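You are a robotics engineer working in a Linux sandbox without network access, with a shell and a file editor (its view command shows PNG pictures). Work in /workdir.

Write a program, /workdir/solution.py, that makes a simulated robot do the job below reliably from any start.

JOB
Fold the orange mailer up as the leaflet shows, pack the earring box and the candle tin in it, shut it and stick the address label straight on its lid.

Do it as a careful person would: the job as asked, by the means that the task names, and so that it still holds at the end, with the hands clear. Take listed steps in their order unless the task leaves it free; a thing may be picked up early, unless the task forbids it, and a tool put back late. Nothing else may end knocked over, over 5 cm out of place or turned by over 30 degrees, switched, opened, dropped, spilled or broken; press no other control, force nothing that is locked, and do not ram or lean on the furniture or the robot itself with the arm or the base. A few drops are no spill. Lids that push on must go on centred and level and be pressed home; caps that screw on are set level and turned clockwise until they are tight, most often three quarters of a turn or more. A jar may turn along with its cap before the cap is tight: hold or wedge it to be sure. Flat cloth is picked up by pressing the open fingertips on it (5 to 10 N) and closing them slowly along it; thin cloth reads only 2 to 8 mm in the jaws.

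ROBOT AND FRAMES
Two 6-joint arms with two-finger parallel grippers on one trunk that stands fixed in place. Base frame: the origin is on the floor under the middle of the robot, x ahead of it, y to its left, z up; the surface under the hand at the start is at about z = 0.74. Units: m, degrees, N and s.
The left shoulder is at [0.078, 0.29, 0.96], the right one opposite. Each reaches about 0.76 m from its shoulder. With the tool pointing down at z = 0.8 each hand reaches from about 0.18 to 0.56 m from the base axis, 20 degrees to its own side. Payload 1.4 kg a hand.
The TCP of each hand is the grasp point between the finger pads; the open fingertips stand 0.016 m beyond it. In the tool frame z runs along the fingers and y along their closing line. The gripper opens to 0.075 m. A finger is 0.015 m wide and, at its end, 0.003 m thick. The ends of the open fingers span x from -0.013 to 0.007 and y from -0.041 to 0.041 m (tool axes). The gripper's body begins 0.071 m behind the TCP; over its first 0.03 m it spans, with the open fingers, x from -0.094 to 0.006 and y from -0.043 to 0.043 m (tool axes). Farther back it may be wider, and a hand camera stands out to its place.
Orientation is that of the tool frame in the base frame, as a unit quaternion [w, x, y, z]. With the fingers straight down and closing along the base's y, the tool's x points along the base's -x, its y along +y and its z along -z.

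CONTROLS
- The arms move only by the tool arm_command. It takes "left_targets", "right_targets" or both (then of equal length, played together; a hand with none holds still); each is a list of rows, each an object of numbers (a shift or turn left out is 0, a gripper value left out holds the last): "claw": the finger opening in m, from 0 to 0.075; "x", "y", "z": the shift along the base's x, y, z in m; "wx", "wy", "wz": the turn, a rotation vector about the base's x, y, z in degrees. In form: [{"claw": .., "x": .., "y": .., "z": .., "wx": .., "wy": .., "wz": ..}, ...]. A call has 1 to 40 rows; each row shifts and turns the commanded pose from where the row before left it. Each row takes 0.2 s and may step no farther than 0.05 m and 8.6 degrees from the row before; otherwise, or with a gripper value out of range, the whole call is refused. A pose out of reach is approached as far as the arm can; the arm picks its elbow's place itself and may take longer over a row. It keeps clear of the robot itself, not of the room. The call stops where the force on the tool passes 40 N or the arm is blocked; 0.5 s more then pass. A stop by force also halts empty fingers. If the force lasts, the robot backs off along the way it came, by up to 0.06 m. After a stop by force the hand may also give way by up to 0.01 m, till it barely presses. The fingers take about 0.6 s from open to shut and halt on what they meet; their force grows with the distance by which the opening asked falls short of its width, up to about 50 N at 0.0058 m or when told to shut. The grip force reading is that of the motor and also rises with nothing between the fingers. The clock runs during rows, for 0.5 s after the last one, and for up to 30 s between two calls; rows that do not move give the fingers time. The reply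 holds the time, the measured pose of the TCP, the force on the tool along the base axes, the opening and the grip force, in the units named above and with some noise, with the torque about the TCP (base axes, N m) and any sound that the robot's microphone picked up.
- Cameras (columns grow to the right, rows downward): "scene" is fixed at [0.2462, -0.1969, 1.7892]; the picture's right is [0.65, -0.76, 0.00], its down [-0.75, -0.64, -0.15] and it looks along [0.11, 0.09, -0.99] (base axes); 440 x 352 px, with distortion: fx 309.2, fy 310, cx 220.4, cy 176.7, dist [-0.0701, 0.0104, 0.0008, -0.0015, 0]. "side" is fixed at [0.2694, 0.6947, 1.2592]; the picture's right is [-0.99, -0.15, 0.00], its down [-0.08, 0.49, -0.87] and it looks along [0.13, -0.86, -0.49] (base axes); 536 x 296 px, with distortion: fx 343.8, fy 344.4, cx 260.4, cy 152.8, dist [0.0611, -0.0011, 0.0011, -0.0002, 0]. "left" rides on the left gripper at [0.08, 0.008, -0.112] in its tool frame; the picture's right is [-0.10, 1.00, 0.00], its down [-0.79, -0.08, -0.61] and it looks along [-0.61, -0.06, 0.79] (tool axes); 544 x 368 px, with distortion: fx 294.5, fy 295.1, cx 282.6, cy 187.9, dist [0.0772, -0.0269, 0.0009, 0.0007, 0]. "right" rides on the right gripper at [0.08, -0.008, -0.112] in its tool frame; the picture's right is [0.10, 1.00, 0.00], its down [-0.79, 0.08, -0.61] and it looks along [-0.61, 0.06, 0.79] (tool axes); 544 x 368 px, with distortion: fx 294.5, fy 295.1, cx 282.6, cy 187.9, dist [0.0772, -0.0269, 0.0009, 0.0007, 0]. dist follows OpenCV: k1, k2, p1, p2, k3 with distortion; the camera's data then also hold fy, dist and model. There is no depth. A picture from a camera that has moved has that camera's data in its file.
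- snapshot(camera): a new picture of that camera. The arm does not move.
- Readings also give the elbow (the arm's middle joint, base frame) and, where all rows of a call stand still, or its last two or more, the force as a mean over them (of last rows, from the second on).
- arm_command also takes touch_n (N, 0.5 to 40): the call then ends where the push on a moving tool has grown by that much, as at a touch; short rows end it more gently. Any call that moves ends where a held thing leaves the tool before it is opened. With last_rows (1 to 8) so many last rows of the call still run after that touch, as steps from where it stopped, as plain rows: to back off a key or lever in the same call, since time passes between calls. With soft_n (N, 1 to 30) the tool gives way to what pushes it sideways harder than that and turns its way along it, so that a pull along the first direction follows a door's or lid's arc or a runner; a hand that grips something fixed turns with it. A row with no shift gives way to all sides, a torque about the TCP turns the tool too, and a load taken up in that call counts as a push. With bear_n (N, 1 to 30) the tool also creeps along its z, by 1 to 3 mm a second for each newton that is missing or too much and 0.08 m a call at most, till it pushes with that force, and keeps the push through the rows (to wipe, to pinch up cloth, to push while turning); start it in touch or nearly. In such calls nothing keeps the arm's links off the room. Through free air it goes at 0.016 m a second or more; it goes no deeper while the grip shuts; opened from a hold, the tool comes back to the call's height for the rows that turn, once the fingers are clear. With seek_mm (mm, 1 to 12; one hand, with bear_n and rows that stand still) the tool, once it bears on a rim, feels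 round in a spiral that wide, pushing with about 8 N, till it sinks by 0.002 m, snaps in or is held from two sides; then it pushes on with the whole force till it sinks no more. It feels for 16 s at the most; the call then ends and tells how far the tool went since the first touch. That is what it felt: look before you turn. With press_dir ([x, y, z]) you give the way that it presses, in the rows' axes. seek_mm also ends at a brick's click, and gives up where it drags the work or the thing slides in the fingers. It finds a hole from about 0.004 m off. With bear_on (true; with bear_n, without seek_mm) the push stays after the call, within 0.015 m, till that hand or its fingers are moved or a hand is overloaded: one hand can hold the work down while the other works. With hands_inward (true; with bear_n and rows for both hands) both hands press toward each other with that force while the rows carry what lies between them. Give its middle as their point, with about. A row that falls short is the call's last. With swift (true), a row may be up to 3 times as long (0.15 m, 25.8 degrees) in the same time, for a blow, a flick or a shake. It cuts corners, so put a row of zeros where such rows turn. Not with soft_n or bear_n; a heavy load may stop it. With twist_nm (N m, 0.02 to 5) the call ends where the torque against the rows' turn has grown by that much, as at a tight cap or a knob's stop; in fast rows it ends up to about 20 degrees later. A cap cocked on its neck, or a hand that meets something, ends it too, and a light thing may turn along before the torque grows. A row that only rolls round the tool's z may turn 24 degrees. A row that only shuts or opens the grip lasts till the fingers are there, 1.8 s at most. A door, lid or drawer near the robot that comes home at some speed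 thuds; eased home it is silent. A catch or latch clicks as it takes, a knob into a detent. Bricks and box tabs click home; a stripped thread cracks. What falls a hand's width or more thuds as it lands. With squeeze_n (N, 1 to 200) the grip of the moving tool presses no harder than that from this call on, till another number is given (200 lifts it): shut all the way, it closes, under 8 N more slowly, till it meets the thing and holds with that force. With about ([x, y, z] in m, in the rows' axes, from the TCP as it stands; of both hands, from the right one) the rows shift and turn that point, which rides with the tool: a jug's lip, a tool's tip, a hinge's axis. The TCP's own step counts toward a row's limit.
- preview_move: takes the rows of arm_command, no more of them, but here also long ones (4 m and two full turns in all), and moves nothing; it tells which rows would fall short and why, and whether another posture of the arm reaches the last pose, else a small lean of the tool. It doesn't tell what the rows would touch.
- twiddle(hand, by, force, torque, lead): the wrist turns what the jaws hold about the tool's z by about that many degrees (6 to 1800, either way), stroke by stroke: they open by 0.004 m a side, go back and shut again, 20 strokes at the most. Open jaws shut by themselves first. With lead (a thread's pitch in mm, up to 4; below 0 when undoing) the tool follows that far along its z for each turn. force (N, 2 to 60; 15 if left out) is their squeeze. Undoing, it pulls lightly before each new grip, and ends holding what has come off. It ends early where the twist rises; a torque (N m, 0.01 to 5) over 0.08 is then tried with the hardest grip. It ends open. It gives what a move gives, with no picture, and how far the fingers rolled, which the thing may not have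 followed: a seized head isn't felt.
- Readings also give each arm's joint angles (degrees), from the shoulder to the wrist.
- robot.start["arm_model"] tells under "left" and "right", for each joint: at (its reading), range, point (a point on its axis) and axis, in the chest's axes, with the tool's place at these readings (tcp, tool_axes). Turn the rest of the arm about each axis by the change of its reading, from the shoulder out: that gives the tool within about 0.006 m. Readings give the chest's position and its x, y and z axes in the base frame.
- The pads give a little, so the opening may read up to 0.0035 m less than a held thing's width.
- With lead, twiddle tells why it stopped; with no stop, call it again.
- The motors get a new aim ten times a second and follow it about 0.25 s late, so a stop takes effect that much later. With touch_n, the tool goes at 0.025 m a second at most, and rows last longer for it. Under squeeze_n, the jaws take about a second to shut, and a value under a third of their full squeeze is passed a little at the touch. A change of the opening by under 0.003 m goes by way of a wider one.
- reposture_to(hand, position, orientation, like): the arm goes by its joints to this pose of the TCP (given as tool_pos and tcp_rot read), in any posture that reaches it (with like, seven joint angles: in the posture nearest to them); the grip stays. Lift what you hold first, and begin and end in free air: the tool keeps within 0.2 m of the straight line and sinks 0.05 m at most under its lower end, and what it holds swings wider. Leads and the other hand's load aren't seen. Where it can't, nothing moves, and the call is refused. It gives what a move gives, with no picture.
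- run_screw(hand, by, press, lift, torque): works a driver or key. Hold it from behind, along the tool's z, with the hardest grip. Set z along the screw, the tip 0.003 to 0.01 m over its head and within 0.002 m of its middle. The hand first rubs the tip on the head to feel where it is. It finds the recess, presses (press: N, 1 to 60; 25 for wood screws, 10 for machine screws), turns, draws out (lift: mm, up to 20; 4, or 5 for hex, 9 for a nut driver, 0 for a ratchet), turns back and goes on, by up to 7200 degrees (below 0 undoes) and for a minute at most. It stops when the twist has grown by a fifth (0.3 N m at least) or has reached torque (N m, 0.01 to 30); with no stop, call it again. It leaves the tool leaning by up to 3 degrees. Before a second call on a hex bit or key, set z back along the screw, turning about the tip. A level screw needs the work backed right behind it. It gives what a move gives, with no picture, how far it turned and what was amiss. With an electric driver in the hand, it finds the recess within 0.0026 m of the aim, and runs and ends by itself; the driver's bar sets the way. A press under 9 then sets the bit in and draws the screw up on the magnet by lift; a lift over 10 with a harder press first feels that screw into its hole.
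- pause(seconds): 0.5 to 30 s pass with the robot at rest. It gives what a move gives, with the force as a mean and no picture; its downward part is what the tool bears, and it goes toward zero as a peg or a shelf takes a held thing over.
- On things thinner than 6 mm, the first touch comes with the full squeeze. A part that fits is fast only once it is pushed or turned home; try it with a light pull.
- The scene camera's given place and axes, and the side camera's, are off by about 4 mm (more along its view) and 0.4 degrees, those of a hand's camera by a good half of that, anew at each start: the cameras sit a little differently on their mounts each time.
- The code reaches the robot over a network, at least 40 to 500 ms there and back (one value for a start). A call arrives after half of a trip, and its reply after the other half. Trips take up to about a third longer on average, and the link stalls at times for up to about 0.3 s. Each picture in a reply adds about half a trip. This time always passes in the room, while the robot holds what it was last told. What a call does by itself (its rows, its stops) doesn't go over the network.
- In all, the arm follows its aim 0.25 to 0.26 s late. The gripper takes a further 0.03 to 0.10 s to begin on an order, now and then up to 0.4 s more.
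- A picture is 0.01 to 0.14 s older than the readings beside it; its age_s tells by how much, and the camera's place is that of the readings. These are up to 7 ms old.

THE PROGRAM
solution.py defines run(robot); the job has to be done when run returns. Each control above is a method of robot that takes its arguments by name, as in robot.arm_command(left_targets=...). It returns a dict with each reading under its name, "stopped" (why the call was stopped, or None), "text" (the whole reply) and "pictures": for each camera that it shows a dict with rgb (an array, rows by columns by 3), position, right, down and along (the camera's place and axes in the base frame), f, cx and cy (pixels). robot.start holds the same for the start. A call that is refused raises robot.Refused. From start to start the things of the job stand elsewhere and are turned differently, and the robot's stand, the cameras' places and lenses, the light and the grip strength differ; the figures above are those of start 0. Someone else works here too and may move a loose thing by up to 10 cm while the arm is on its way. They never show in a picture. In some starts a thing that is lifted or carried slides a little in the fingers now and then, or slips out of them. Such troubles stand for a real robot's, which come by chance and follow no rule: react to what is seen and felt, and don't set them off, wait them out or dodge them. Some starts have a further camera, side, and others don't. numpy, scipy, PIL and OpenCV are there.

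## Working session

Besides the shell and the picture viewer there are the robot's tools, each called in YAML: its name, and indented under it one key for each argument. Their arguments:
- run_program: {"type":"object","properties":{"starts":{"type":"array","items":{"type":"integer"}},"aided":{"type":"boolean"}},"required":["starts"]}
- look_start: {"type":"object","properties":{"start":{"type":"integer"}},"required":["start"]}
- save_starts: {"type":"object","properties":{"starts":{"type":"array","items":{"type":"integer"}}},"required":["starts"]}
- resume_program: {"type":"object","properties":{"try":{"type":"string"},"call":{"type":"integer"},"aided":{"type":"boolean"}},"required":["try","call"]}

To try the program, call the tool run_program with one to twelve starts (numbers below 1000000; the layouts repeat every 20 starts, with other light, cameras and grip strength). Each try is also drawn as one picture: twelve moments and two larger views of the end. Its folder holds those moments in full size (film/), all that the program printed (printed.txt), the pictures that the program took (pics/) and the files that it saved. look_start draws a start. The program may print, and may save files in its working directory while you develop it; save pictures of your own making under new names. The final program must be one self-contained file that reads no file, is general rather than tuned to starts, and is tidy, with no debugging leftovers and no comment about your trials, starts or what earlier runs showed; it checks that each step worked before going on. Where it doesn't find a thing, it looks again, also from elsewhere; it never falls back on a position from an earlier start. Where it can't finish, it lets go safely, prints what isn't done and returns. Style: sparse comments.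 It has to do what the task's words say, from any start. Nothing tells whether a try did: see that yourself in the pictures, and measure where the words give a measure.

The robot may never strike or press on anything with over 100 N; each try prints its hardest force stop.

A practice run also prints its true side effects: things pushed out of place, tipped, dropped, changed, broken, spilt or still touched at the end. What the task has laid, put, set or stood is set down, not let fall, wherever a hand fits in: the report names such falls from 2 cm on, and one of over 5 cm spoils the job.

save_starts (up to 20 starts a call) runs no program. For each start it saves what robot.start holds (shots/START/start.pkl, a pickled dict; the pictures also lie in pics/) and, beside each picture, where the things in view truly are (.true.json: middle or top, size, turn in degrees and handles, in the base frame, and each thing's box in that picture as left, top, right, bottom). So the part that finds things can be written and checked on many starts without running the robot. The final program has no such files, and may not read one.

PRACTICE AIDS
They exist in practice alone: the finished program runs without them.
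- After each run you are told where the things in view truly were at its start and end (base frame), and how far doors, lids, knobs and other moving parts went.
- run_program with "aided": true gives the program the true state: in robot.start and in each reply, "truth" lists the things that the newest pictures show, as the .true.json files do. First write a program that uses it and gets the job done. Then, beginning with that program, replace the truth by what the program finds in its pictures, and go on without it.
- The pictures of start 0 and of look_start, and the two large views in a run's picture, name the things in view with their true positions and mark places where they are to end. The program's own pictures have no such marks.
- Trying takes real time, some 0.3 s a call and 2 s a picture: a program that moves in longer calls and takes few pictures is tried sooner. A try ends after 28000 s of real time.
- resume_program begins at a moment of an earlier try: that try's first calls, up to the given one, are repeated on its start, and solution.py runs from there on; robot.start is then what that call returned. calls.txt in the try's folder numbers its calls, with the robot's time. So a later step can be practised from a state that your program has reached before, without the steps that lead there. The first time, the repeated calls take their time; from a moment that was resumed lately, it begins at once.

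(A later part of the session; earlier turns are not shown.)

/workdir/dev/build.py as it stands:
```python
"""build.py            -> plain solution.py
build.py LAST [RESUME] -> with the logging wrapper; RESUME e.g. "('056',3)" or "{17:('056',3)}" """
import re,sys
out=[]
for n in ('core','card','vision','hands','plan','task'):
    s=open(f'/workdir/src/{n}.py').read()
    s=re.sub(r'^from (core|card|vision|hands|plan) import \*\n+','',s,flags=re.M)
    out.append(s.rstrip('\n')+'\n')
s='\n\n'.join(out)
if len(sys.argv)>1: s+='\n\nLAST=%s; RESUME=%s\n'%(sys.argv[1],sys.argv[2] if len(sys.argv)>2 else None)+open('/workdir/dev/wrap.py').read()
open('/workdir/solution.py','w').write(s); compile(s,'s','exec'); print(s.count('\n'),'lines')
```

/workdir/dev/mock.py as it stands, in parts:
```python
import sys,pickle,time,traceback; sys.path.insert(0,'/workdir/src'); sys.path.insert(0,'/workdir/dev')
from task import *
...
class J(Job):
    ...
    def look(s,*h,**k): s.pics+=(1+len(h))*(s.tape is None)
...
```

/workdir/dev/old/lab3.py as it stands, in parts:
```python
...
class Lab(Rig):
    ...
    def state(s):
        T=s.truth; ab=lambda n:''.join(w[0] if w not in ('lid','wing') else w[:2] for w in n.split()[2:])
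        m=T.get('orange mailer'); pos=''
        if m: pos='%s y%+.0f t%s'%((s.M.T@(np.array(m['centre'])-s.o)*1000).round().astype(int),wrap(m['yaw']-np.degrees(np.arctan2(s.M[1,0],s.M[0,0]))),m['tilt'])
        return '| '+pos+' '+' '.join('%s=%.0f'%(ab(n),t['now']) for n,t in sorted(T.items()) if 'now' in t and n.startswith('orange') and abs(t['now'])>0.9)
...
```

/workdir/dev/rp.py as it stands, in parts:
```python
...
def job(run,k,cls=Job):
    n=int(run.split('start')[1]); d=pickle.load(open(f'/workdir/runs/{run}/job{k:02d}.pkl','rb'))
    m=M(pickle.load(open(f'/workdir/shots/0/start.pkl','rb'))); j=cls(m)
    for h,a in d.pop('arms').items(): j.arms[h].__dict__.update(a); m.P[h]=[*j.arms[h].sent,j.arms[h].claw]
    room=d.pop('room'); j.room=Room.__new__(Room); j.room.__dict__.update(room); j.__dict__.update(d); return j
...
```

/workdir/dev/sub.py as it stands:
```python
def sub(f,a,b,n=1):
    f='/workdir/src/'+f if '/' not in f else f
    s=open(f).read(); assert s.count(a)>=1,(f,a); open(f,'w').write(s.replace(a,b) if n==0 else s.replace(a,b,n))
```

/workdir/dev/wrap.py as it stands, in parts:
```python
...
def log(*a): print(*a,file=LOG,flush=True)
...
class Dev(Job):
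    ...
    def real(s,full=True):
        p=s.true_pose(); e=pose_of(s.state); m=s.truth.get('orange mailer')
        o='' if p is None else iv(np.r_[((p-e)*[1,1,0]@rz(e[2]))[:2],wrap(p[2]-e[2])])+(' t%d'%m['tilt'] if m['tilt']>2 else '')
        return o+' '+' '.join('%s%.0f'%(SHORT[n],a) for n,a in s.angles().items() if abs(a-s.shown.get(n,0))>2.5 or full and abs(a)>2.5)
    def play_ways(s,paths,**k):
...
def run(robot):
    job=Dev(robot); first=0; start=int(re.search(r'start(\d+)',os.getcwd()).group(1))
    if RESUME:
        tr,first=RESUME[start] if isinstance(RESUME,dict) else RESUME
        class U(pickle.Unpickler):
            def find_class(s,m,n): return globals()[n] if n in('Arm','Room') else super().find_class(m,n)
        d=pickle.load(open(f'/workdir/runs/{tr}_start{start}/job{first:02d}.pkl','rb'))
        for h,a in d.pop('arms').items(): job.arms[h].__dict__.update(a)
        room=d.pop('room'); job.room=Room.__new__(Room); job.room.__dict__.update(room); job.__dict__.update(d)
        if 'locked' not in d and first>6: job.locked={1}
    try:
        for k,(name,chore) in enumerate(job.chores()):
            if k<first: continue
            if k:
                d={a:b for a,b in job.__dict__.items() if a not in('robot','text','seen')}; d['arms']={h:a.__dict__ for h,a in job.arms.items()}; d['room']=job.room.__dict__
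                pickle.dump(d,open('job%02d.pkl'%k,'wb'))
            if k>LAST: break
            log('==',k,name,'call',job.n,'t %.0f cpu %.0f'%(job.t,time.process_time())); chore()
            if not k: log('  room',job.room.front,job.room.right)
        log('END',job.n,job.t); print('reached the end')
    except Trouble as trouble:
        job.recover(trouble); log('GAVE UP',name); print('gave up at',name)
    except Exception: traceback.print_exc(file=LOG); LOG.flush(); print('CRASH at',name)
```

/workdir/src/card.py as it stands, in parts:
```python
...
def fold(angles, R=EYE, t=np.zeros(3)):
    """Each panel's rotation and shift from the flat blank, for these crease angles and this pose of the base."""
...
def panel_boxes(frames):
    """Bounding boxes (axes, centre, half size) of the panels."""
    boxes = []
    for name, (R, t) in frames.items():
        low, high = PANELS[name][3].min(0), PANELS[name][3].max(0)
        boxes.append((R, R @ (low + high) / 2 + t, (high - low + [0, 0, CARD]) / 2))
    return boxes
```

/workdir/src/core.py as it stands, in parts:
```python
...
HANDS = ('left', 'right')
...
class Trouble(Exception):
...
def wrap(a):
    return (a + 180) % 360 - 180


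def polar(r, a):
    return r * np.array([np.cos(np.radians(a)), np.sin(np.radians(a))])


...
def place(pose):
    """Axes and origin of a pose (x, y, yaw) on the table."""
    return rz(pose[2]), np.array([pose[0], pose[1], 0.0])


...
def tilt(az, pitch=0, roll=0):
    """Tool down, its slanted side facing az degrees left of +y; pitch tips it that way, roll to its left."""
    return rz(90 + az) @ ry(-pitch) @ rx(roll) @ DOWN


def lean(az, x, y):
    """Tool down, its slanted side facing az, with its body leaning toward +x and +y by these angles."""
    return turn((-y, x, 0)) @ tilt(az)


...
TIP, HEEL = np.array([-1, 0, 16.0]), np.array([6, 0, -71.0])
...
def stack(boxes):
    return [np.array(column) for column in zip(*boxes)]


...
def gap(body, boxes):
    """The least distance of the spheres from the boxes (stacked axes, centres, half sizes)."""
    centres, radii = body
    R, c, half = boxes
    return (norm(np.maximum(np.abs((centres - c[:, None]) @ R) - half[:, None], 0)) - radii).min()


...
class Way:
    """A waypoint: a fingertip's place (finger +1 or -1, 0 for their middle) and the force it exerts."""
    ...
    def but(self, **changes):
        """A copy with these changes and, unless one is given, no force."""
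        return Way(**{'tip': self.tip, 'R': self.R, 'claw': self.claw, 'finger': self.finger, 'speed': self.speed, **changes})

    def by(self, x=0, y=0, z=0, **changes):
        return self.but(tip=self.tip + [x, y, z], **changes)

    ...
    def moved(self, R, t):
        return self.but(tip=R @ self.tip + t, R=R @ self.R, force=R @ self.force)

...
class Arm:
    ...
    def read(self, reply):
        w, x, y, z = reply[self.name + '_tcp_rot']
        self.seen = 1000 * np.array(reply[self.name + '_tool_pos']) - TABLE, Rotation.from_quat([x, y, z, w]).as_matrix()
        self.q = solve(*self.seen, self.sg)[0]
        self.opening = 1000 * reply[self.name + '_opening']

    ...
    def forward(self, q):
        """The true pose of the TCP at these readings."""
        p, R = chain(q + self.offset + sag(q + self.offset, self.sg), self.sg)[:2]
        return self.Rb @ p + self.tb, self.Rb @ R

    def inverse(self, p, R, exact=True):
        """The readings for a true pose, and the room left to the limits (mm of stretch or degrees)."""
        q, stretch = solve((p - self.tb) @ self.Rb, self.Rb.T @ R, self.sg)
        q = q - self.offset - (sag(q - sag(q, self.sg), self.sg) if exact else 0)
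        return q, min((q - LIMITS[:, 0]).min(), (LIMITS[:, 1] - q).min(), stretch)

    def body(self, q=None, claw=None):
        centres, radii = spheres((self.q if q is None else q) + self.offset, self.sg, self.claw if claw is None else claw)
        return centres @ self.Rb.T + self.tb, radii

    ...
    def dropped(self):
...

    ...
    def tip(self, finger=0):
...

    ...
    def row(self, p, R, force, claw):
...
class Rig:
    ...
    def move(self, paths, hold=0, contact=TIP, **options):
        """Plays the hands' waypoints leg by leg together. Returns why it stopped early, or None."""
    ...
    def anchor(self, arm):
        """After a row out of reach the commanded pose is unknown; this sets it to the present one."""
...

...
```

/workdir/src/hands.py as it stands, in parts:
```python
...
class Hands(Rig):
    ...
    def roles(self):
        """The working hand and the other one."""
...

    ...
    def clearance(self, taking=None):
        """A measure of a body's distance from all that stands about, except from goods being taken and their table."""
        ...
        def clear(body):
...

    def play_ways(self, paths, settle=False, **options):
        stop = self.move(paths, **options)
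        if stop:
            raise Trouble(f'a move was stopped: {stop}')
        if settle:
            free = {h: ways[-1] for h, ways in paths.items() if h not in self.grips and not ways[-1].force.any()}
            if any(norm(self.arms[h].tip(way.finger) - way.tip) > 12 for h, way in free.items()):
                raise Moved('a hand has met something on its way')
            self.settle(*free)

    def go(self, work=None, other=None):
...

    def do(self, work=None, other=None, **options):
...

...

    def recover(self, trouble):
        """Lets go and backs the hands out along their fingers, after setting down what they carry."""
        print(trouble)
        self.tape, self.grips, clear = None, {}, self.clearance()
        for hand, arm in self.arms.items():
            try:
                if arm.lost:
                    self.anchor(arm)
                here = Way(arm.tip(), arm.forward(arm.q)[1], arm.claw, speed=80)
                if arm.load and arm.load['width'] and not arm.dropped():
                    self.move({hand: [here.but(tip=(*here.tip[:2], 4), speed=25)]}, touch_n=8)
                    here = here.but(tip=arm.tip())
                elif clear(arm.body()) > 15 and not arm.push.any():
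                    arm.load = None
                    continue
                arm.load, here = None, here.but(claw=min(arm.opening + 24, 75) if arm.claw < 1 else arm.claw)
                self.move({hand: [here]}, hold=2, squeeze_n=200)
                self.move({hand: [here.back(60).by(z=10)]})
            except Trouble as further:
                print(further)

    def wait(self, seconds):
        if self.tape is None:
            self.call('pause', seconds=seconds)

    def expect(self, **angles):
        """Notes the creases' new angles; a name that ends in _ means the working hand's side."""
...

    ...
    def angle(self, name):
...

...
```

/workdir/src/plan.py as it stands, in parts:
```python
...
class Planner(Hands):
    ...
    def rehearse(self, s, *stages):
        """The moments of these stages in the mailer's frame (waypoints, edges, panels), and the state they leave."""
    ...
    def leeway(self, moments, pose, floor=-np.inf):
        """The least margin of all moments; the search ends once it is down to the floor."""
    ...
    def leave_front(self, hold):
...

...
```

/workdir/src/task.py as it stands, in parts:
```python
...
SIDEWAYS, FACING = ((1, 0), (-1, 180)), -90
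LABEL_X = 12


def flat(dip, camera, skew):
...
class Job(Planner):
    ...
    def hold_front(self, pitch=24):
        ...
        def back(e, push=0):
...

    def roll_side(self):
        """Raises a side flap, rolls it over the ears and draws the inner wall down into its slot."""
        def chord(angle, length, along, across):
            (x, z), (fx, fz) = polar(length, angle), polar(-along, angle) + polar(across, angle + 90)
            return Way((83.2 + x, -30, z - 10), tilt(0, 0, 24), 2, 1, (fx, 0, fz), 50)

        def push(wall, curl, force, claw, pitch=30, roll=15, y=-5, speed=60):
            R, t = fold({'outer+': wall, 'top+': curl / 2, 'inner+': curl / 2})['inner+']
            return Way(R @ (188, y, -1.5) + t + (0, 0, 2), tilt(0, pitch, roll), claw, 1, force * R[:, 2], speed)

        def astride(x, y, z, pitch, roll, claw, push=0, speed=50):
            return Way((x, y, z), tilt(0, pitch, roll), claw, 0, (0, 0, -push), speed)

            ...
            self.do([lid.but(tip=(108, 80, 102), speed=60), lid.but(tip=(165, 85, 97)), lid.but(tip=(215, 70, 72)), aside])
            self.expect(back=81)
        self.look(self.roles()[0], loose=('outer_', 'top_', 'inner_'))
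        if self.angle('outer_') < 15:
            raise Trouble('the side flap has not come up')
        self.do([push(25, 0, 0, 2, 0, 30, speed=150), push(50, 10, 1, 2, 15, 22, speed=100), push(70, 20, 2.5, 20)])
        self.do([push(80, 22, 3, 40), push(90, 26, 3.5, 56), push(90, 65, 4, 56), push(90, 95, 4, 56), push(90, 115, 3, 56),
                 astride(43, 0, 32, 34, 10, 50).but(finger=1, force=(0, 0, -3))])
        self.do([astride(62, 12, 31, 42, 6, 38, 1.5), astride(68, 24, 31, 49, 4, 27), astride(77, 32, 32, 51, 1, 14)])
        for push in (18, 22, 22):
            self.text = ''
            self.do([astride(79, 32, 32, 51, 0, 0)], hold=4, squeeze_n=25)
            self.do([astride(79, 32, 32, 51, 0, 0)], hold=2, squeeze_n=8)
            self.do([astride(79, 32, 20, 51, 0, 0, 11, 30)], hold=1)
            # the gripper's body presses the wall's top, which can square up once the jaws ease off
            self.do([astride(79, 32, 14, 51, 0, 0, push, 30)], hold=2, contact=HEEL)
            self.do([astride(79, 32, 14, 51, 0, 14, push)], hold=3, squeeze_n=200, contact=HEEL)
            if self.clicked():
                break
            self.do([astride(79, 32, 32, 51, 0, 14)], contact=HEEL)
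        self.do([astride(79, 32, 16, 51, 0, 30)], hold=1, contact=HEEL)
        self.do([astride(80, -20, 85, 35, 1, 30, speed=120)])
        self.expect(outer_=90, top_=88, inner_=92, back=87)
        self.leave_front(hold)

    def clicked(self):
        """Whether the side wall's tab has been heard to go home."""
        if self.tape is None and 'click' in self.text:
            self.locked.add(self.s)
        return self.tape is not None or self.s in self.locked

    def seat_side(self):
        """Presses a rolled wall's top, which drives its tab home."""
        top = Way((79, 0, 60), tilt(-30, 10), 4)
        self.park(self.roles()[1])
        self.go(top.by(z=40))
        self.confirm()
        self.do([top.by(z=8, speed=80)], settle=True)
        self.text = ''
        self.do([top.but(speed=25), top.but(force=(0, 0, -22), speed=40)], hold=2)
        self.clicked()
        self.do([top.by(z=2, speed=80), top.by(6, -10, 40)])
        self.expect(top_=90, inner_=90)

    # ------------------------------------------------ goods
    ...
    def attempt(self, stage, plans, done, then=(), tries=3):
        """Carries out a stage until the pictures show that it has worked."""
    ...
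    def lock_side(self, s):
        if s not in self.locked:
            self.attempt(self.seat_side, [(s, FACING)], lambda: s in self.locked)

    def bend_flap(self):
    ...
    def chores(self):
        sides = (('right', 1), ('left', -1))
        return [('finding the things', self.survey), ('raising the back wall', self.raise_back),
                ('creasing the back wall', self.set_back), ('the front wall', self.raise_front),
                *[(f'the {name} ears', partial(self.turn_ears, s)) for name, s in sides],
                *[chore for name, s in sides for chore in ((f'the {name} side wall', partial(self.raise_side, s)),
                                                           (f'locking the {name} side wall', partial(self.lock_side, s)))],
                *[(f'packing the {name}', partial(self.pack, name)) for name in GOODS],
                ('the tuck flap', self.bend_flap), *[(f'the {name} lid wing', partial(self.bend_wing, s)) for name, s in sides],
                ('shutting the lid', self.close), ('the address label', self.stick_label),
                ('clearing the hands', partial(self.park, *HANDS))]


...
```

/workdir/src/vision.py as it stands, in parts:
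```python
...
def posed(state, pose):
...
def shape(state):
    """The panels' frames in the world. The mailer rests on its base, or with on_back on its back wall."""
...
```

```bash
cd /workdir; for s in 0 1 2 4 5 6 7 8; do echo "#### $s"; grep -E "== [68]|\(-?(43 -?0|7[79] 3[0-9]) [0-9]+\) e|click|40 N" runs/064_start$s/log.txt | grep -v TROUBLE | cut -c1-110 | sed 's/stopped in row.*/STOP/' | head -34; done
```

```text
#### 0
== 6 the right side wall call 211 t 458 cpu 19
    234 r(43 -0 32) e(-2 -4 -4) F(1 0 1) o50.5 | (3 5 -0) o+90 t+77 i+61
    236 r(77 32 32) e(-0 -8 -6)r(-2 0 1) F(-0 -2 -2) o14.0 | (2 7 1) f+89 t+69 i+105
    237 r(79 32 32) e(1 -7 -7)r(-2 0 1) F(3 -3 1) o9.1 | (2 7 1) i+110
    238 r(79 32 32) e(1 -7 -7)r(-2 0 1) F(2 -2 1) o9.1 | (2 8 1) 
    239 r(79 32 20) e(1 -8 2) F(2 -7 19) o9.1 | (2 8 1) 
    240 r(79 32 14) e(1 -6 5)r(2 -1 -0) F(2 -11 24) o9.0 | (2 8 1) t+72
  ! 241 None heard: click
    241 r(79 32 14) e(-1 -6 3)r(1 -1 0) F(2 -7 22) o14.0 | (2 8 1) t+80 i+100
    242 r(79 32 16) e(-4 -3 3) F(-0 -1 -0) o30.0 | (2 8 1) 
== 8 the left side wall call 251 t 546 cpu 21
    274 l(-43 0 32) e(1 -4 -3)r(-1 -1 -1) F(1 1 3) o50.2 | (3 5 -1) o-90 t-99 i-37
  ! 275 STOP
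    276 l(-77 32 32) e(-1 -5 -4) F(-2 -4 3) o14.6 | (6 10 -4) f-89 t-81 i-98
    277 l(-79 32 32) e(1 -5 -4) F(-1 -1 2) o9.1 | (5 10 -3) 
    278 l(-79 32 32) e(1 -5 -4) F(-2 -1 1) o9.1 | (5 10 -3) 
    279 l(-79 32 20) e(1 -6 3) F(-2 -8 20) o9.1 | (5 10 -3) 
    280 l(-79 32 14) e(1 -5 6)r(2 2 -0) F(-3 -12 25) o9.5 | (5 10 -3) t-84
    281 l(-79 32 14) e(0 -6 1)r(1 1 -0) F(0 -8 23) o14.6 | (5 10 -3) t-95 i-85
    282 l(-79 32 32) e(1 -2 -3) F(0 -0 -2) o14.5 | (5 10 -3) 
    283 l(-79 32 32) e(-1 -2 -3) F(-1 -1 0) o8.7 | (5 10 -3) 
    284 l(-79 32 32) e(-1 -2 -3) F(-0 -1 -0) o8.7 | (5 10 -3) 
    285 l(-79 32 20) e(1 -4 4) F(-2 -9 20) o8.7 | (5 10 -3) 
    286 l(-79 32 14) e(-1 -6 3)r(1 2 -1) F(-3 -13 29) o8.8 | (5 11 -3) 
  ! 287 STOP
    287 l(-79 32 14) e(2 -2 7)r(3 1 -0) F(0 -1 1) o14.3 | (4 13 -3) 
#### 1
== 6 the right side wall call 201 t 373 cpu 20
    223 r(43 0 32) e(1 -4 -5) F(1 -2 2) o49.9 | (0 3 -1) o+90 t+80 i+60
    225 r(77 32 32) e(0 -8 -7)r(-2 -1 1) F(-0 -2 -2) o14.1 | (-2 6 1) f+89 t+71 i+103
    226 r(79 32 32) e(1 -8 -7)r(-2 -1 1) F(2 -2 -0) o8.8 | (-2 6 1) i+111
    227 r(79 32 32) e(1 -8 -7)r(-2 -1 1) F(2 -2 0) o8.8 | (-2 6 1) 
    228 r(79 32 20) e(1 -9 -0)r(-1 -1 1) F(1 -6 16) o8.9 | (-2 6 1) 
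    229 r(79 32 14) e(1 -9 4)r(1 -2 0) F(2 -10 24) o9.2 | (-2 6 1) 
    230 r(79 32 14) e(0 -12 -2)r(-0 -2 1) F(0 -7 21) o14.2 | (-2 6 1) i+107
    231 r(79 32 32) e(0 -9 -10)r(-2 -1 1) F(2 -4 -1) o14.4 | (-2 6 1) t+68
    232 r(79 32 32) e(2 -8 -10)r(-2 -1 1) F(0 -1 0) o8.5 | (-2 7 1) i+111
    233 r(79 32 32) e(2 -8 -10)r(-2 -1 1) F(1 -2 1) o8.5 | (-2 7 1) 
    234 r(79 32 20) e(1 -10 -3)r(-2 -1 1) F(2 -3 15) o8.5 | (-2 7 1) 
    235 r(79 32 14) e(2 -11 -0)r(0 -2 1) F(3 -10 26) o9.0 | (-2 7 1) 
    236 r(79 32 14) e(1 -12 -4)r(0 -2 1) F(2 -8 26) o14.0 | (-2 7 1) 
    237 r(79 32 32) e(-0 -9 -9)r(-1 -0 1) F(-1 -0 -2) o13.9 | (-2 7 1) i+107
    238 r(79 32 32) e(2 -9 -9)r(-2 -1 0) F(1 -1 0) o8.7 | (-2 7 1) i+112
    239 r(79 32 32) e(2 -9 -9)r(-2 -1 0) F(-1 -1 1) o8.7 | (-2 7 1) 
    240 r(79 32 20) e(2 -11 -2)r(-2 -1 1) F(2 -6 16) o8.7 | (-2 7 1) 
    241 r(79 32 14) e(2 -11 0)r(1 -2 1) F(3 -12 26) o9.2 | (-2 7 1) 
  ! 242 STOP
    242 r(79 32 14) e(-1 -7 6)r(2 -1 0) F(-1 1 1) o14.1 | (-1 9 2) 
#### 2
== 6 the right side wall call 216 t 363 cpu 22
    252 r(43 -0 32) e(-2 -4 -2) F(0 1 3) o50.1 | (-5 -2 -0) o+89 t+82 i+54
    254 r(77 32 32) e(1 -2 -3) F(-0 -1 -1) o13.8 | (-7 1 2) f+90 t+70 i+109
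    255 r(79 32 32) e(-0 -2 -2) F(1 -0 1) o9.0 | (-7 1 2) 
    256 r(79 32 32) e(-0 -2 -2) F(-0 -0 0) o9.0 | (-7 1 2) 
    257 r(79 32 20) e(2 -1 7) F(3 -7 20) o9.0 | (-7 1 2) 
    258 r(79 32 14) e(3 -0 11)r(3 -2 -1) F(4 -13 26) o9.3 | (-7 1 2) 
  ! 259 STOP
    259 r(79 32 14) e(-1 0 10)r(3 -1 -0) F(-0 -0 1) o14.1 | (-6 3 2) t+74 i+105
  ! 291 None heard: click
#### 4
== 6 the right side wall call 205 t 367 cpu 19
    240 r(43 -0 32) e(-1 -5 -4) F(-0 -1 3) o49.7 | (-3 -5 0) o+90 t+80 i+58
    241 r(77 32 32) e(2 -2 -3) F(0 -0 2) o14.2 | (-4 -3 2) f+90 t+70 i+108
    242 r(79 32 32) e(1 -2 -3) F(1 -1 1) o8.7 | (-4 -3 1) i+111
    243 r(79 32 32) e(1 -2 -3) F(2 -0 2) o8.7 | (-4 -3 1) 
    244 r(79 32 20) e(2 -3 6)r(1 -1 -0) F(4 -10 24) o9.1 | (-4 -3 1) 
    245 r(79 32 14) e(3 -2 9)r(3 -2 -0) F(4 -15 27) o9.2 | (-4 -3 2) 
  ! 246 None heard: click
    246 r(79 32 14) e(1 -3 5)r(2 -1 0) F(1 -8 23) o14.0 | (-4 -2 2) t+81 i+98
    247 r(79 32 16) e(-7 -1 5) F(0 -2 1) o30.3 | (-4 -2 2) 
== 8 the left side wall call 256 t 452 cpu 22
    279 l(-43 0 32) e(0 -4 -4) F(-0 -1 3) o49.9 | (-4 -6 0) b-90 o-89 t-98 i-40
    281 l(-77 32 32) e(-2 -3 -4) F(1 1 -1) o13.9 | (-2 -2 -2) f-90 t-80 i-100
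  ! 282 None heard: click
    282 l(-79 32 32) e(1 -3 -3) F(-1 -0 -1) o8.8 | (-3 -2 -2) 
    283 l(-79 32 32) e(1 -3 -3) F(-1 -2 0) o8.8 | (-3 -2 -2) 
    284 l(-79 32 20) e(0 -4 6) F(-3 -5 18) o8.9 | (-3 -2 -2) 
    285 l(-79 32 14) e(-0 -3 10)r(3 1 -0) F(-4 -11 26) o9.3 | (-3 -2 -2) 
  ! 286 STOP
    286 l(-79 32 14) e(1 -1 8)r(3 1 0) F(-0 -1 0) o14.3 | (-2 -1 -2) t-94 i-86
#### 5
== 6 the right side wall call 209 t 362 cpu 19
    232 r(43 -0 32) e(-0 -5 -4) F(0 0 3) o49.6 | (-2 -3 -1) o+90 t+77 i+62
    233 r(77 32 32) e(0 -9 -8)r(-3 -1 1) F(0 -3 1) o14.1 | (-3 0 1) t+68 i+106
    234 r(79 32 32) e(-0 -9 -8)r(-2 -0 1) F(2 -2 1) o9.0 | (-3 0 1) i+111
    235 r(79 32 32) e(-0 -9 -8)r(-2 -0 1) F(2 -1 2) o9.0 | (-3 0 1) 
    236 r(79 32 20) e(2 -9 0)r(-1 -1 1) F(2 -6 17) o9.0 | (-3 0 1) b+90
    237 r(79 32 14) e(2 -8 4)r(1 -2 -0) F(2 -12 24) o9.1 | (-3 0 1) t+71
    238 r(79 32 14) e(2 -12 -2)r(-0 -2 0) F(2 -7 23) o14.6 | (-3 0 1) t+75 i+104
    239 r(79 32 32) e(-0 -5 -5) F(1 1 -1) o13.9 | (-3 1 1) 
    240 r(79 32 32) e(1 -5 -5) F(-1 -0 -0) o8.8 | (-3 1 1) 
    241 r(79 32 32) e(2 -5 -5) F(1 -1 -1) o8.8 | (-3 1 1) 
    242 r(79 32 20) e(1 -7 3) F(2 -6 18) o8.8 | (-3 1 1) 
    243 r(79 32 14) e(2 -7 4)r(2 -2 -0) F(4 -11 27) o9.1 | (-3 1 1) 
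  ! 244 None heard: click
    244 r(79 32 14) e(2 -9 -1)r(1 -2 0) F(1 -6 24) o14.3 | (-3 1 1) t+85 i+94
    245 r(79 32 16) e(-4 -4 2) F(-0 -1 -1) o30.3 | (-3 1 1) 
== 8 the left side wall call 253 t 443 cpu 21
    290 l(-43 0 32) e(2 -2 -1) F(-0 1 3) o50.3 | (-2 -3 -0) o-90 t-99 i-33
    291 l(-77 32 32) e(2 -16 -9)r(-3 0 -1) F(-1 -7 4) o14.4 | (1 2 -3) t-73 i-100
    292 l(-79 32 32) e(0 -14 -9)r(-3 1 -1) F(-2 -5 3) o8.6 | (1 3 -3) f-90 t-69 i-111
    293 l(-79 32 32) e(0 -14 -9)r(-3 1 -1) F(-2 -5 3) o8.6 | (1 3 -3) 
    294 l(-79 32 20) e(-0 -14 1)r(-1 2 -1) F(-6 -15 25) o8.8 | (1 3 -3) 
    295 l(-79 32 14) e(2 -12 9)r(0 1 -1) F(-0 0 1) o8.8 | (2 5 -3) 
    321 l(-43 -0 32) e(-14 -11 -15)r(-2 3 -0) F(-1 -1 4) o49.7 | (-2 -3 -1) o-0 t-87 i-97
    322 l(-77 32 32) e(2 -3 -6) F(-1 -2 1) o13.8 | (-2 -3 -1) o-6 t-70 i-87
    323 l(-79 32 32) e(-0 -1 -5) F(-1 -1 1) o2.3 | (-1 -3 -1) 
    324 l(-79 32 32) e(-0 -1 -5) F(-2 -1 1) o2.6 | (-1 -3 -1) 
    325 l(-79 32 20) e(-2 1 -5) F(-1 -2 10) o2.6 | (-1 -2 -1) o-3 i-94
    326 l(-79 32 14) e(-2 2 -1)r(1 1 1) F(-2 -5 22) o2.6 | (-1 -2 -1) 
    327 l(-79 32 14) e(3 3 -1)r(2 0 0) F(0 -3 19) o13.7 | (-1 -2 -1) B91 b-95 o-5
    328 l(-79 32 32) e(1 -0 -2) F(-0 0 -2) o13.7 | (-2 -4 0) f-87 b-91 o-10 t-67 i-82
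    329 l(-79 32 32) e(-2 -0 -2) F(0 -0 -0) o2.2 | (-2 -4 0) 
    330 l(-79 32 32) e(-2 -0 -2) F(1 1 2) o2.7 | (-2 -4 0) 
    331 l(-79 32 20) e(-2 3 -1)r(1 0 1) F(-2 -2 13) o2.7 | (-2 -3 0) o-7 i-89
#### 6
== 6 the right side wall call 218 t 364 cpu 22
    252 r(43 -0 32) e(1 -3 -2) F(-0 0 2) o49.9 | (2 6 -0) b+89 o+88 t+81 i+57
    254 r(77 32 32) e(-0 -3 -3) F(1 -2 -0) o14.2 | (1 9 2) f+89 t+69 i+104
    255 r(79 32 32) e(-0 -4 -3) F(2 -0 2) o8.9 | (1 9 2) i+110
    256 r(79 32 32) e(-0 -4 -3) F(2 -1 2) o8.9 | (1 9 2) 
    257 r(79 32 20) e(0 -4 5) F(4 -7 23) o8.9 | (1 9 2) 
    258 r(79 32 14) e(2 -4 9)r(2 -1 -0) F(5 -12 28) o8.6 | (1 9 2) 
  ! 259 STOP
    259 r(79 32 14) e(-1 -1 10)r(3 -1 -0) F(-0 -0 2) o13.9 | (1 10 2) i+106
#### 7
== 6 the right side wall call 206 t 379 cpu 20
    241 r(43 -0 32) e(1 -3 -4) F(2 -1 2) o50.4 | (3 -4 0) o+89 t+81 i+59
    243 r(77 32 32) e(-0 -6 -6)r(-2 -0 1) F(1 -3 1) o13.2 | (1 -1 2) f+89 t+69 i+105
    244 r(79 32 32) e(-1 -4 -4) F(1 -2 1) o8.8 | (1 -1 2) i+110
    245 r(79 32 32) e(-1 -4 -4) F(1 -2 2) o8.8 | (1 -1 2) 
    246 r(79 32 20) e(-1 -5 4) F(3 -6 19) o8.8 | (1 -1 2) 
    247 r(79 32 14) e(-1 -4 9)r(2 -1 0) F(4 -11 27) o8.9 | (1 -1 2) 
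  ! 248 STOP
    248 r(79 32 14) e(-2 -3 9)r(3 -1 -0) F(-1 -0 -1) o13.9 | (2 0 2) i+106
#### 8
== 6 the right side wall call 251 t 449 cpu 21
    288 r(43 0 32) e(-1 -5 -6) F(0 1 3) o49.8 | (2 3 -0) o+90 t+83 i+56
    290 r(77 32 32) e(0 -6 -7)r(-2 -0 1) F(-1 0 1) o14.3 | (-0 5 1) f+89 b+89 t+72 i+102
    291 r(79 32 32) e(0 -6 -6)r(-2 -0 1) F(2 0 0) o8.7 | (-0 5 1) i+110
    292 r(79 32 32) e(0 -6 -6)r(-2 -0 1) F(-0 -0 0) o8.7 | (-0 5 1) 
    293 r(79 32 20) e(2 -6 3) F(3 -10 21) o8.8 | (-0 5 1) 
    294 r(79 32 14) e(4 -6 6)r(1 -2 0) F(5 -15 28) o8.9 | (-0 6 1) 
  ! 295 STOP
    295 r(79 32 14) e(0 -3 9)r(3 -1 -0) F(-1 -1 1) o14.0 | (1 7 2) t+74 i+105
  ! 342 None heard: click
```

```bash
cd /workdir; cat > /tmp/e.py <<'E'
import sys,re; sys.path.insert(0,'/workdir/dev')
from sub import sub
s=open('/workdir/src/task.py').read()
a=s.index("        self.do([astride(62, 12, 31, 42, 6, 38, 1.5)"); b=s.index("        self.expect(outer_=90, top_=88")
s=s[:a]+'''        self.text = ''
        self.do([astride(62, 14, 31, 42, 6, 38, (1, -1.5)), astride(68, 28, 30, 49, 4, 27, (2, 0)), astride(77, 38, 27, 52, 1, 15, (2, 0))])
        # the gripper's body presses the wall's top while the jaws bring the tab over its slot
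        press = lambda claw, force: astride(79, 38, 14, 52, 0, claw, (0, -force), 30)
        self.do([press(15, 7)], contact=HEEL)
        for claw in (9, 8.3, 7.3):
            self.do([press(claw, 7)], hold=2, contact=HEEL)
            self.do([press(claw, 18)], hold=2, contact=HEEL, firm=True)
            self.do([press(13, 18)], hold=2, contact=HEEL, firm=True)
            if self.clicked():
                break
        self.do([press(13, 0).by(z=3), press(32, 0).by(z=3)], hold=1, contact=HEEL)
        self.do([astride(80, -20, 85, 35, 1, 32, speed=120)])
'''+s[b:]
open('/workdir/src/task.py','w').write(s)
sub('task.py','''roll, claw, push=0, speed=50):
            return Way((x, y, z), tilt(0, pitch, roll), claw, 0, (0, 0, -push), speed)''','''roll, claw, force=(0, 0), speed=50):
            return Way((x, y, z), tilt(0, pitch, roll), claw, 0, (0, *force), speed)''')
sub('task.py','''                *[chore for name, s in sides for chore in ((f'the {name} side wall', partial(self.raise_side, s)),
                                                           (f'locking the {name} side wall', partial(self.lock_side, s)))],
''','''                *[(f'the {name} side wall', partial(self.raise_side, s)) for name, s in sides],
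                *[(f'locking the {name} side wall', partial(self.lock_side, s)) for name, s in sides],
''')
sub('task.py','''        if s not in self.locked:
            self.attempt(self.seat_side, [(s, FACING)], lambda: s in self.locked)
''','''        self.attempt(self.seat_side, [(s, FACING)], lambda: s in self.locked)
''')
sub('task.py','''        self.clicked()
        self.do([top.by(z=2, speed=80), top.by(6, -10, 40)])
''','''        self.do([top.by(z=2, speed=80), top.by(6, -10, 40)])
        self.clicked()
''')
sub('task.py','''        self.expect(outer_=90, top_=88, inner_=92, back=87)
        self.leave_front(hold)
''','''        self.expect(outer_=90, top_=88, inner_=92, back=87)
        self.leave_front(hold)
        self.clicked()
''')
sub('hands.py','''    def play_ways(self, paths, settle=False, **options):
        stop = self.move(paths, **options)
        if stop:''','''    def play_ways(self, paths, settle=False, firm=False, **options):
        """With firm, the hand is meant to press hard and a stop by force is no trouble."""
        stop = self.move(paths, **options)
        if stop and not (firm and 'force' in stop):''')
s=open('/workdir/src/hands.py').read()
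a=s.index("    def recover("); b=s.index("    def wait(")
s=s[:a]+'''    def recover(self, trouble):
        """Backs the hands out along their fingers, the one that holds the mailer last, after setting down what they carry."""
        print(trouble)
        order = sorted(HANDS, key=lambda hand: hand in self.grips)
        self.tape, self.grips, clear = None, {}, self.clearance()
        for hand in order:
            arm = self.arms[hand]
            try:
                if arm.lost:
                    self.anchor(arm)
                here = Way(arm.tip(), arm.forward(arm.q)[1], arm.claw, speed=60)
                if arm.load and arm.load['width'] and not arm.dropped():
                    self.move({hand: [here.but(tip=(*here.tip[:2], 4), speed=25)]}, touch_n=8)
                    here = here.but(tip=arm.tip())
                elif clear(arm.body()) > 15 and not arm.push.any():
                    arm.load = None
                    continue
                arm.load, here = None, here.but(claw=min(arm.opening + 26, 75) if arm.opening > 4 or arm.claw < 1 else arm.claw)
                self.move({hand: [here]}, hold=3)
                self.move({hand: [here.back(25).by(z=np.clip(80 - here.tip[2], 15, 60)), here.back(40).by(z=max(95 - here.tip[2], 20))]},
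                          squeeze_n=200)
            except Trouble as further:
                print(further)

'''+s[b:]
open('/workdir/src/hands.py','w').write(s)
sub('/workdir/dev/wrap.py',"abs(a-s.shown.get(n,0))>2.5","abs(a-s.shown.get(n,0))>(1.2 if n[:3] in('top','inn','bac') else 2.5)",0)
sub('/workdir/dev/wrap.py',"        if 'locked' not in d and first>6: job.locked={1}\n","")
E
python /tmp/e.py; (OMP_NUM_THREADS=1 python dev/mock.py 1 & OMP_NUM_THREADS=1 python dev/mock.py 6; wait); python dev/build.py 9 "('064',6)"
```

```text
6 front 207 pps30 30 30 s30 s30 s27 30 17 24 28 p28 ps30 30 30 s29 29  | t 755 calls 317 pics 107 cpu 11 bad 0
1 front 324 pss30 30 30 s23 s30 s20 s30 20 21 30 p30 p21 s23 s30 s20 20  | t 785 calls 334 pics 119 cpu 13 bad 0
2144 lines
```

resume_program:
  try: "064_start6"
  call: 218
  aided: true

```text
start 6: the program ran to its end; ended at 562 s after 119 calls; force stops 0; side effects: none; picture: runs/065_start6/film.png
truly, at the start (base frame, m): orange mailer middle [0.348, 0.02, 0.741], turned -101.0 degrees; earring box middle [0.346, 0.303, 0.748], turned 72.0 degrees; orange mailer inside top [0.351, 0.019, 0.743], turned -101.0 degrees; candle tin middle [0.461, 0.278, 0.748], turned 61.0 degrees; address label middle [0.534, -0.235, 0.815], turned -52.0 degrees; chimney middle [0.359, 0.555, 0.76], turned -90.0 degrees; orange mailer right front ear middle [0.251, -0.066, 0.741], turned to -0.0 degrees (shut 90.0, open 0.0); chimney middle [0.359, 0.605, 0.76], turned -90.0 degrees; roof bat middle [0.417, 0.575, 0.775], turned -90.0 degrees; orange mailer right outer wall middle [0.327, -0.09, 0.741], turned to -0.0 degrees (shut 90.0, open 0.0); orange mailer right wall top middle [0.321, -0.122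, 0.741], turned to -0.0 degrees (shut 90.0, open 0.0); orange mailer right inner wall middle [0.315, -0.153, 0.741], turned to -0.0 degrees (shut 90.0, open 0.0); orange mailer front wall middle [0.269, 0.035, 0.741], turned to 0.0 degrees (shut 90.0, open 0.0); gravestone middle [0.359, 0.67, 0.766], turned -90.0 degrees; orange mailer right back ear middle [0.406, -0.095, 0.741], turned to 0.0 degrees (shut 90.0, open 0.0); grooved corner post middle [0.475, 0.549, 0.782], turned -90.0 degrees
truly, at the end (base frame, m): orange mailer middle [0.392, -0.004, 0.741], turned -90.0 degrees; earring box middle [0.44, 0.416, 0.748], turned 17.0 degrees; orange mailer inside top [0.396, -0.004, 0.743], turned -90.0 degrees; candle tin middle [0.565, 0.381, 0.748], turned 70.0 degrees; address label middle [0.534, -0.235, 0.815], turned -52.0 degrees; orange mailer right lid wing middle [0.452, -0.097, 0.849], turned to -1.4 degrees (shut 90.0, open 0.0); orange mailer right wall top middle [0.392, -0.084, 0.799], turned to 92.0 degrees (shut 90.0, open 0.0); orange mailer left lid wing middle [0.453, 0.089, 0.849], turned to -1.5 degrees (shut 90.0, open 0.0); orange mailer right front ear middle [0.362, -0.084, 0.77], turned to 89.4 degrees (shut 90.0, open 0.0); orange mailer left wall top middle [0.393, 0.076, 0.799], turned to 91.6 degrees (shut 90.0, open 0.0); orange mailer right outer wall middle [0.392, -0.088, 0.771], turned to 89.5 degrees (shut 90.0, open 0.0); orange mailer tuck flap middle [0.455, -0.004, 0.924], turned to -0.1 degrees (shut 90.0, open 0.0); orange mailer right inner wall middle [0.392, -0.08, 0.771], turned to 87.3 degrees (shut 90.0, open 0.0); orange mailer right back ear middle [0.424, -0.084, 0.771], turned to 89.4 degrees (shut 90.0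, open 0.0); orange mailer lid middle [0.452, -0.004, 0.849], turned to 3.4 degrees (shut 90.0, open 0.0); orange mailer left front ear middle [0.363, 0.076, 0.77], turned to 89.4 degrees (shut 90.0, open 0.0)
truly, parts that move: orange mailer right front ear turns from 90 (shut) to 0 (open) degrees: -0 at the start, -0 to 161.4 on the way, 89.4 at the end; orange mailer right outer wall turns from 90 (shut) to 0 (open) degrees: -0 at the start, -0.2 to 90.4 on the way, 89.5 at the end; orange mailer right wall top turns from 90 (shut) to 0 (open) degrees: -0 at the start, -0 to 92 on the way, 92 at the end; orange mailer right inner wall turns from 90 (shut) to 0 (open) degrees: -0 at the start, -0 to 109.4 on the way, 87.3 at the end; orange mailer front wall turns from 90 (shut) to 0 (open) degrees: 0 at the start, 0 to 105.6 on the way, 87.6 at the end; orange mailer right back ear turns from 90 (shut) to 0 (open) degrees: 0 at the start, -4.5 to 147.9 on the way, 89.4 at the end; orange mailer left front ear turns from 90 (shut) to 0 (open) degrees: -0 at the start, -0 to 161.8 on the way, 89.4 at the end; orange mailer left inner wall turns from 90 (shut) to 0 (open) degrees: -0 at the start, -0.1 to 109 on the way, 87.7 at the end
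reached the end
```

```bash
cd /workdir; cat > dev/side.sh <<'E'
grep -E "== |LOOK.* l r|\(-?(43 -?0|7[79] (3[0-9]|-?0)) [0-9]+\) e|click|40 N|TROUBLE|GAVE" $1/log.txt | cut -c1-${2:-120} | sed 's/stopped in row.*left the tool.*one//; s/stopped in row.*limit.*/STOP/'
E
sh dev/side.sh runs/065_start6
```

```text
== 6 the right side wall call 218 t 364 cpu 1
  LOOK 233 l r (368 0 -89)  F61 B71 L4 f+92 b+84 f-93 b-92 | true (2 7 0) F60 L4 f+93 b+84 f-93 b-92 | cpu 0.5
    253 r(43 0 32) e(0 -4 -3)r(-2 -0 0) F(0 -1 3) o49.7 | (3 6 -0) b+90 o+90 t+69 i+70
    254 r(77 38 27) e(0 -2 -1) F(0 -2 2) o12.6 | (1 8 1) f+90 i+107
    255 r(79 38 14) e(-3 2 6) F(2 -3 12) o15.7 | (1 8 1) b+91 i+105
    256 r(79 38 14) e(-1 3 6) F(3 -4 12) o9.5 | (1 8 1) t+71 i+109
    257 r(79 38 14) e(-1 2 4) F(1 -2 20) o9.5 | (1 9 1) b+90 t+78 i+102
  ! 258 None heard: click
    258 r(79 38 14) e(-2 2 4) F(0 -4 19) o13.8 | (1 9 1) t+81 i+98
    259 r(79 38 17) e(-1 2 3) F(0 -0 -1) o32.5 | (1 9 1) B83 t+82 i+97
  LOOK 268 l r (370 1 -88)  F89 B82 L6 o+90 t+88 i+92 f+92 b+81 f-92 b-92 | true (2 6 -0) F90 B83 L5 t+82 f-93 b-92 | cp
== 7 the left side wall call 268 t 444 cpu 5
    290 l(-43 -0 32) e(2 -2 -2) F(0 1 3) o49.7 | (1 5 -0) o-90 t-98 i-35
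    292 l(-77 38 27) e(-0 4 3) F(0 -1 1) o15.6 | (4 19 -2) F88 f-89 b-89 t-72 i-102 w--2
    293 l(-79 38 14) e(3 4 6)r(1 -1 0) F(-5 -3 12) o15.8 | (4 19 -2) 
    294 l(-79 38 14) e(2 4 7) F(-4 -3 13) o10.1 | (4 19 -2) b-91 t-70 i-109
    295 l(-79 38 14) e(2 3 4) F(-2 -3 22) o10.1 | (4 19 -2) 
    296 l(-79 38 14) e(1 5 5)r(2 0 1) F(-1 -3 22) o13.2 | (4 19 -2) 
    297 l(-79 38 14) e(1 6 8)r(2 1 0) F(-4 -4 13) o9.2 | (4 19 -2) t-71
    298 l(-79 38 14) e(1 5 6)r(2 0 0) F(-0 -3 19) o9.2 | (4 20 -2) b-90 i-108
  ! 299 None heard: click
    299 l(-79 38 14) e(2 5 4)r(2 0 0) F(-0 -2 17) o13.0 | (4 20 -2) t-92 i-88
    300 l(-79 38 17) e(1 5 4)r(1 -0 1) F(0 1 -1) o32.0 | (4 20 -2) 
  LOOK 309 l r (382 -6 -90)  F87 B87 L6 o+90 t+88 i+92 f+92 b+81 o-90 t-88 i-92 f-92 b-92 | true (1 6 -0) L4 f+89 o+90 t
== 8 locking the right side wall call 309 t 520 cpu 7
    313 r(79 -0 68) e(-0 -0 1) F(-0 1 4) o3.5 | (-2 8 1) t5 
    314 r(79 -0 60) e(0 -2 -1) F(1 -1 24) o3.5 | (-3 9 3) B85 L0 t+92 i+87 w+-3
  LOOK 322 l r (386 -3 -86)  F87 B83 L7 o+90 t+90 i+90 f+92 b+81 o-90 t-88 i-92 f-92 b-92 | true (0 6 0) f+89 o+90 t+92 
== 9 locking the left side wall call 322 t 539 cpu 9
    328 l(-79 -0 68) e(-3 -1 -1) F(-1 -1 1) o3.4 | (4 7 -2) t3 
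    329 l(-79 -0 60) e(-6 -3 -1) F(-1 -0 22) o3.3 | (1 6 -4) B84 L-0
  LOOK 337 l r (387 -3 -90)  F87 B82 L6 o+90 t+90 i+90 f+92 b+81 o-90 t-90 i-90 f-92 b-92 | true (1 5 0) L3 f+89 b+89 o+
```

```bash
cd /workdir
cat > /tmp/e.py <<'E'
import sys,re; sys.path.insert(0,'/workdir/dev')
from sub import sub
s=open('/workdir/src/task.py').read()
a=s.index("    def roll_side("); b=s.index("    def clicked(")
s=s[:a]+'''    def inner_way(self, wall, curl, force, claw, pitch=50, roll=15, y=34, speed=60):
        """A fingertip pushing on the side flap's inner wall."""
        R, t = fold({'outer+': wall, 'top+': curl / 2, 'inner+': curl / 2})['inner+']
        return Way(R @ (188, y, -1.5) + t + (0, 0, 2), tilt(0, pitch, roll), claw, 1, force * R[:, 2], speed)

    def bend_side(self, hold):
        """Raises the front of the mailer to get a finger under the side flap, and gives the flap a first bend."""
        def chord(angle, length, along, across):
            (x, z), (fx, fz) = polar(length, angle), polar(-along, angle) + polar(across, angle + 90)
            return Way((83.2 + x, -30, z - 10), tilt(0, 0, 24), 2, 1, (fx, 0, fz), 50)

        edge, push = Way((216, -30, 5), tilt(0, 0, 24), 2, 1, speed=60), self.inner_way
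        self.go(edge.by(z=28))
        self.do([edge.by(z=9), edge], [hold.but(speed=100), hold.by(z=27)])
        self.do([edge.by(x=-12, z=-1, force=(-3, 0, 0), speed=50)])
        self.do([chord(10, 120, 4, 1), chord(14, 119, 4.5, 1.5)], [hold, hold.but(force=(0, 0, -14))])
        self.do([chord(25, 118, 4, 2), chord(38, 117, 3, 2.4), push(50, 20, 2.5, 2, 15, 22, -20), push(70, 20, 2.5, 2, 30, 15, -5)])
        self.do([push(50, 10, 0, 2, 15, 22, -5, 150), push(25, 0, 0, 2, 0, 30, -5, 150), ASIDE])
        self.expect(outer_=38, top_=3, inner_=3)

    def right_back(self):
        """Pushes the back wall upright, or else its ear would prop the side wall's top."""
        lid = ASIDE.but(finger=0)
        self.do([lid.but(tip=tip) for tip in ((205, 90, 82), (160, 125, 92))]
                + [lid.but(tip=tip, speed=100) for tip in ((108, 118, 92), (108, 75, 102))]
                + [lid.but(tip=(108, 56, 102), force=(0, -1, 0), speed=60)])
        self.wait(2)
        self.do([lid.but(tip=(108, 80, 102), speed=60), lid.but(tip=(165, 85, 97)), lid.but(tip=(215, 70, 72)), ASIDE])
        self.expect(back=81)

    def roll_side(self):
        """Rolls a side flap over the ears and presses its tab into the slot."""
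        def prop(wall, force, pitch, roll, speed=60):
            x, z = polar(42, wall) + polar(2, wall - 90)
            fx, fz = polar(force, wall + 90)
            return Way((83.2 + x, 34, z), tilt(0, pitch, roll), 66, -1, (fx, 0, fz), speed)

        def astride(x, z, roll, claw, force=0, speed=50):
            return Way((x, 37, z), tilt(0, 52, roll), claw, 0, (0, 0, -force), speed)

        hold, push = self.hold_front(), self.inner_way
        if self.angle('outer_') < 15 and self.angle('top_') + self.angle('inner_') < 50:
            self.bend_side(hold)
        else:
            self.go(ASIDE)
        if self.state['back'] < 86:
            self.right_back()
        self.look(self.roles()[0], loose=('outer_', 'top_', 'inner_'))
        if self.angle('outer_') < 15:
            raise Trouble('the side flap has not come up')
        if self.angle('top_') + self.angle('inner_') > 50:
            self.do([prop(35, 0, 30, 48, 150).by(x=50), prop(35, 0, 30, 48), prop(60, 2, 36, 44), prop(90, 3.5, 45, 36)])
        else:
            self.do([push(25, 0, 0, 2, 35, 30, speed=150), push(50, 10, 1, 2, 42, 22, speed=100), push(70, 20, 2.5, 20),
                     push(80, 22, 3, 40), push(90, 26, 3.5, 56), push(90, 65, 4, 56), push(90, 95, 4, 56)])
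        self.text = ''
        self.do([push(90, 115, 3, 56), astride(43, 32, 10, 50).but(finger=1, force=(0, 0, -3))])
        self.do([astride(62, 31, 6, 38, 1.5), astride(68, 30, 4, 27), astride(77, 27, 1, 15)])
        # the gripper's body presses the wall's top while the jaws bring the tab over its slot
        press = partial(astride, 79, 14, 0, speed=40)
        self.do([press(15, 7)], contact=HEEL)
        for claw in (9, 8.4, 7.8, 7):
            self.do([press(claw, 7)], hold=2, contact=HEEL)
            self.do([press(claw, 22)], hold=2, contact=HEEL, firm=True)
            self.do([press(13, 22)], hold=2, contact=HEEL, firm=True)
            if self.clicked():
                break
        self.do([press(13).by(z=3), press(32).by(z=3)], hold=1, contact=HEEL)
        self.do([Way((80, -20, 85), tilt(0, 35), 32, speed=120)])
        self.expect(outer_=90, top_=88, inner_=92, back=87)
        self.leave_front(hold)
        self.clicked()

'''+s[b:]
open('/workdir/src/task.py','w').write(s)
sub('task.py',"LABEL_X = 12\n","LABEL_X = 12\nASIDE = Way((215, -5, 52), tilt(0, 0, 40), 2, 1)\n")
sub('task.py',"top = Way((79, 0, 60), tilt(-30, 10), 4)","top = Way((77, 0, 60), tilt(-90, 0, 15), 2)")
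sub('task.py',"self.do([top.by(z=8, speed=80)], settle=True)","self.do([top.by(z=10, speed=80)], settle=True)")
E
python /tmp/e.py; (OMP_NUM_THREADS=1 python dev/mock.py 1 9 4 18 & OMP_NUM_THREADS=1 python dev/mock.py 6 7 2 13; wait)
```

```text
6 front 207 pps30 30 30 s30 s30 s26 30 s30 s30 26 p26 ps30 30 30 s29 29  | t 788 calls 332 pics 115 cpu 13 bad 0
1 front 324 pss30 30 30 s23 s30 s16 s30 s30 s30 26 p26 ps29 s23 s30 s20 20  | t 832 calls 358 pics 131 cpu 15 bad 0
7 front 219 pps30 30 30 s30 30 15 30 s30 s30 26 p26 ps30 30 30 s30 30  | t 774 calls 317 pics 107 cpu 12 bad 0
9 front 363 s30 30 30 s30 p30 s30 30 s30 s30 25 pp25 ps30 s30 30 30 30  | t 777 calls 324 pics 111 cpu 9 bad 0
4 front 327 ppss30 30 30 s30 30 30 30 s30 s30 26 p26 ps30 30 30 s29 29  | t 781 calls 323 pics 112 cpu 10 bad 0
2 front 264 s25 28 28 s30 16 s30 p30 ps30 s30 26 p26 ps30 30 s30 30 30  | t 792 calls 328 pics 111 cpu 17 bad 0
18 front 321 ps30 30 30 s30 30 30 30 s30 s30 26 p26 ps30 30 30 30 30  | t 743 calls 298 pics 102 cpu 8 bad 0
13 front 273 ps30 30 30 s30 30 s29 s30 s30 s30 p26 p26 ps30 30 30 30 30  | t 772 calls 322 pics 111 cpu 11 bad 0
```

```bash
cd /workdir; cat > /tmp/t.py <<'E'
import sys; sys.path.insert(0,'/workdir/dev')
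from rp import *
j=job('065_start6',8)
for name,R in dict(a=tilt(-90,0,15),b=lean(-60,0,-15),c=lean(-45,0,-20),d=lean(-60,-8,-15),e=lean(-45,-6,-22),f=tilt(0,30),g=lean(-30,0,-25),h=lean(-45,8,-20)).items():
    top=Way((77,0,60),R,2)
    def st(): j.do([top.by(z=40),top,top.but(force=(0,0,-22))])
    out=[]
    for s in (1,-1):
        m=j.rehearse(s,st)[0]
        out+=[round(j.leeway(list(m),np.array(p,float))) for p in ((380,0,-90),(400,20,-90),(440,20,-90),(420,-40,-100),(420,60,-80),(460,0,-90))]
    arm=j.arms['right']; pose=np.array([400,20,-90.]); w=top.moved(*place(pose)); c,r=arm.body(arm.inverse(w.p,w.R)[0],2)
    fr=shape(posed(j.state,pose)); print(name,out,'lid gap %.0f'%gap((c,r),stack(panel_boxes({n:fr[n] for n in('lid','flap','wing+')}))))
E
python /tmp/t.py
```

```text
a [-8, -10, -3, -15, 9, 5, -13, -3, 3, 9, -14, 0] lid gap 22
b [28, 28, 29, 28, 30, 30, 28, 29, 30, 30, 28, 30] lid gap 6
c [30, 30, 30, 30, 30, 30, 30, 30, 30, 30, 30, 30] lid gap -2
d [25, 25, 25, 25, 26, 26, 25, 25, 26, 26, 25, 26] lid gap 6
e [30, 30, 30, 30, 30, 30, 30, 30, 30, 30, 30, 30] lid gap 5
f [30, 30, 30, 30, 30, 30, 30, 30, 30, 30, 30, 30] lid gap 0
g [30, 30, 30, 30, 30, 30, 30, 30, 30, 30, 30, 30] lid gap 3
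h [30, 30, 30, 30, 30, 30, 30, 30, 30, 30, 30, 30] lid gap 3
```

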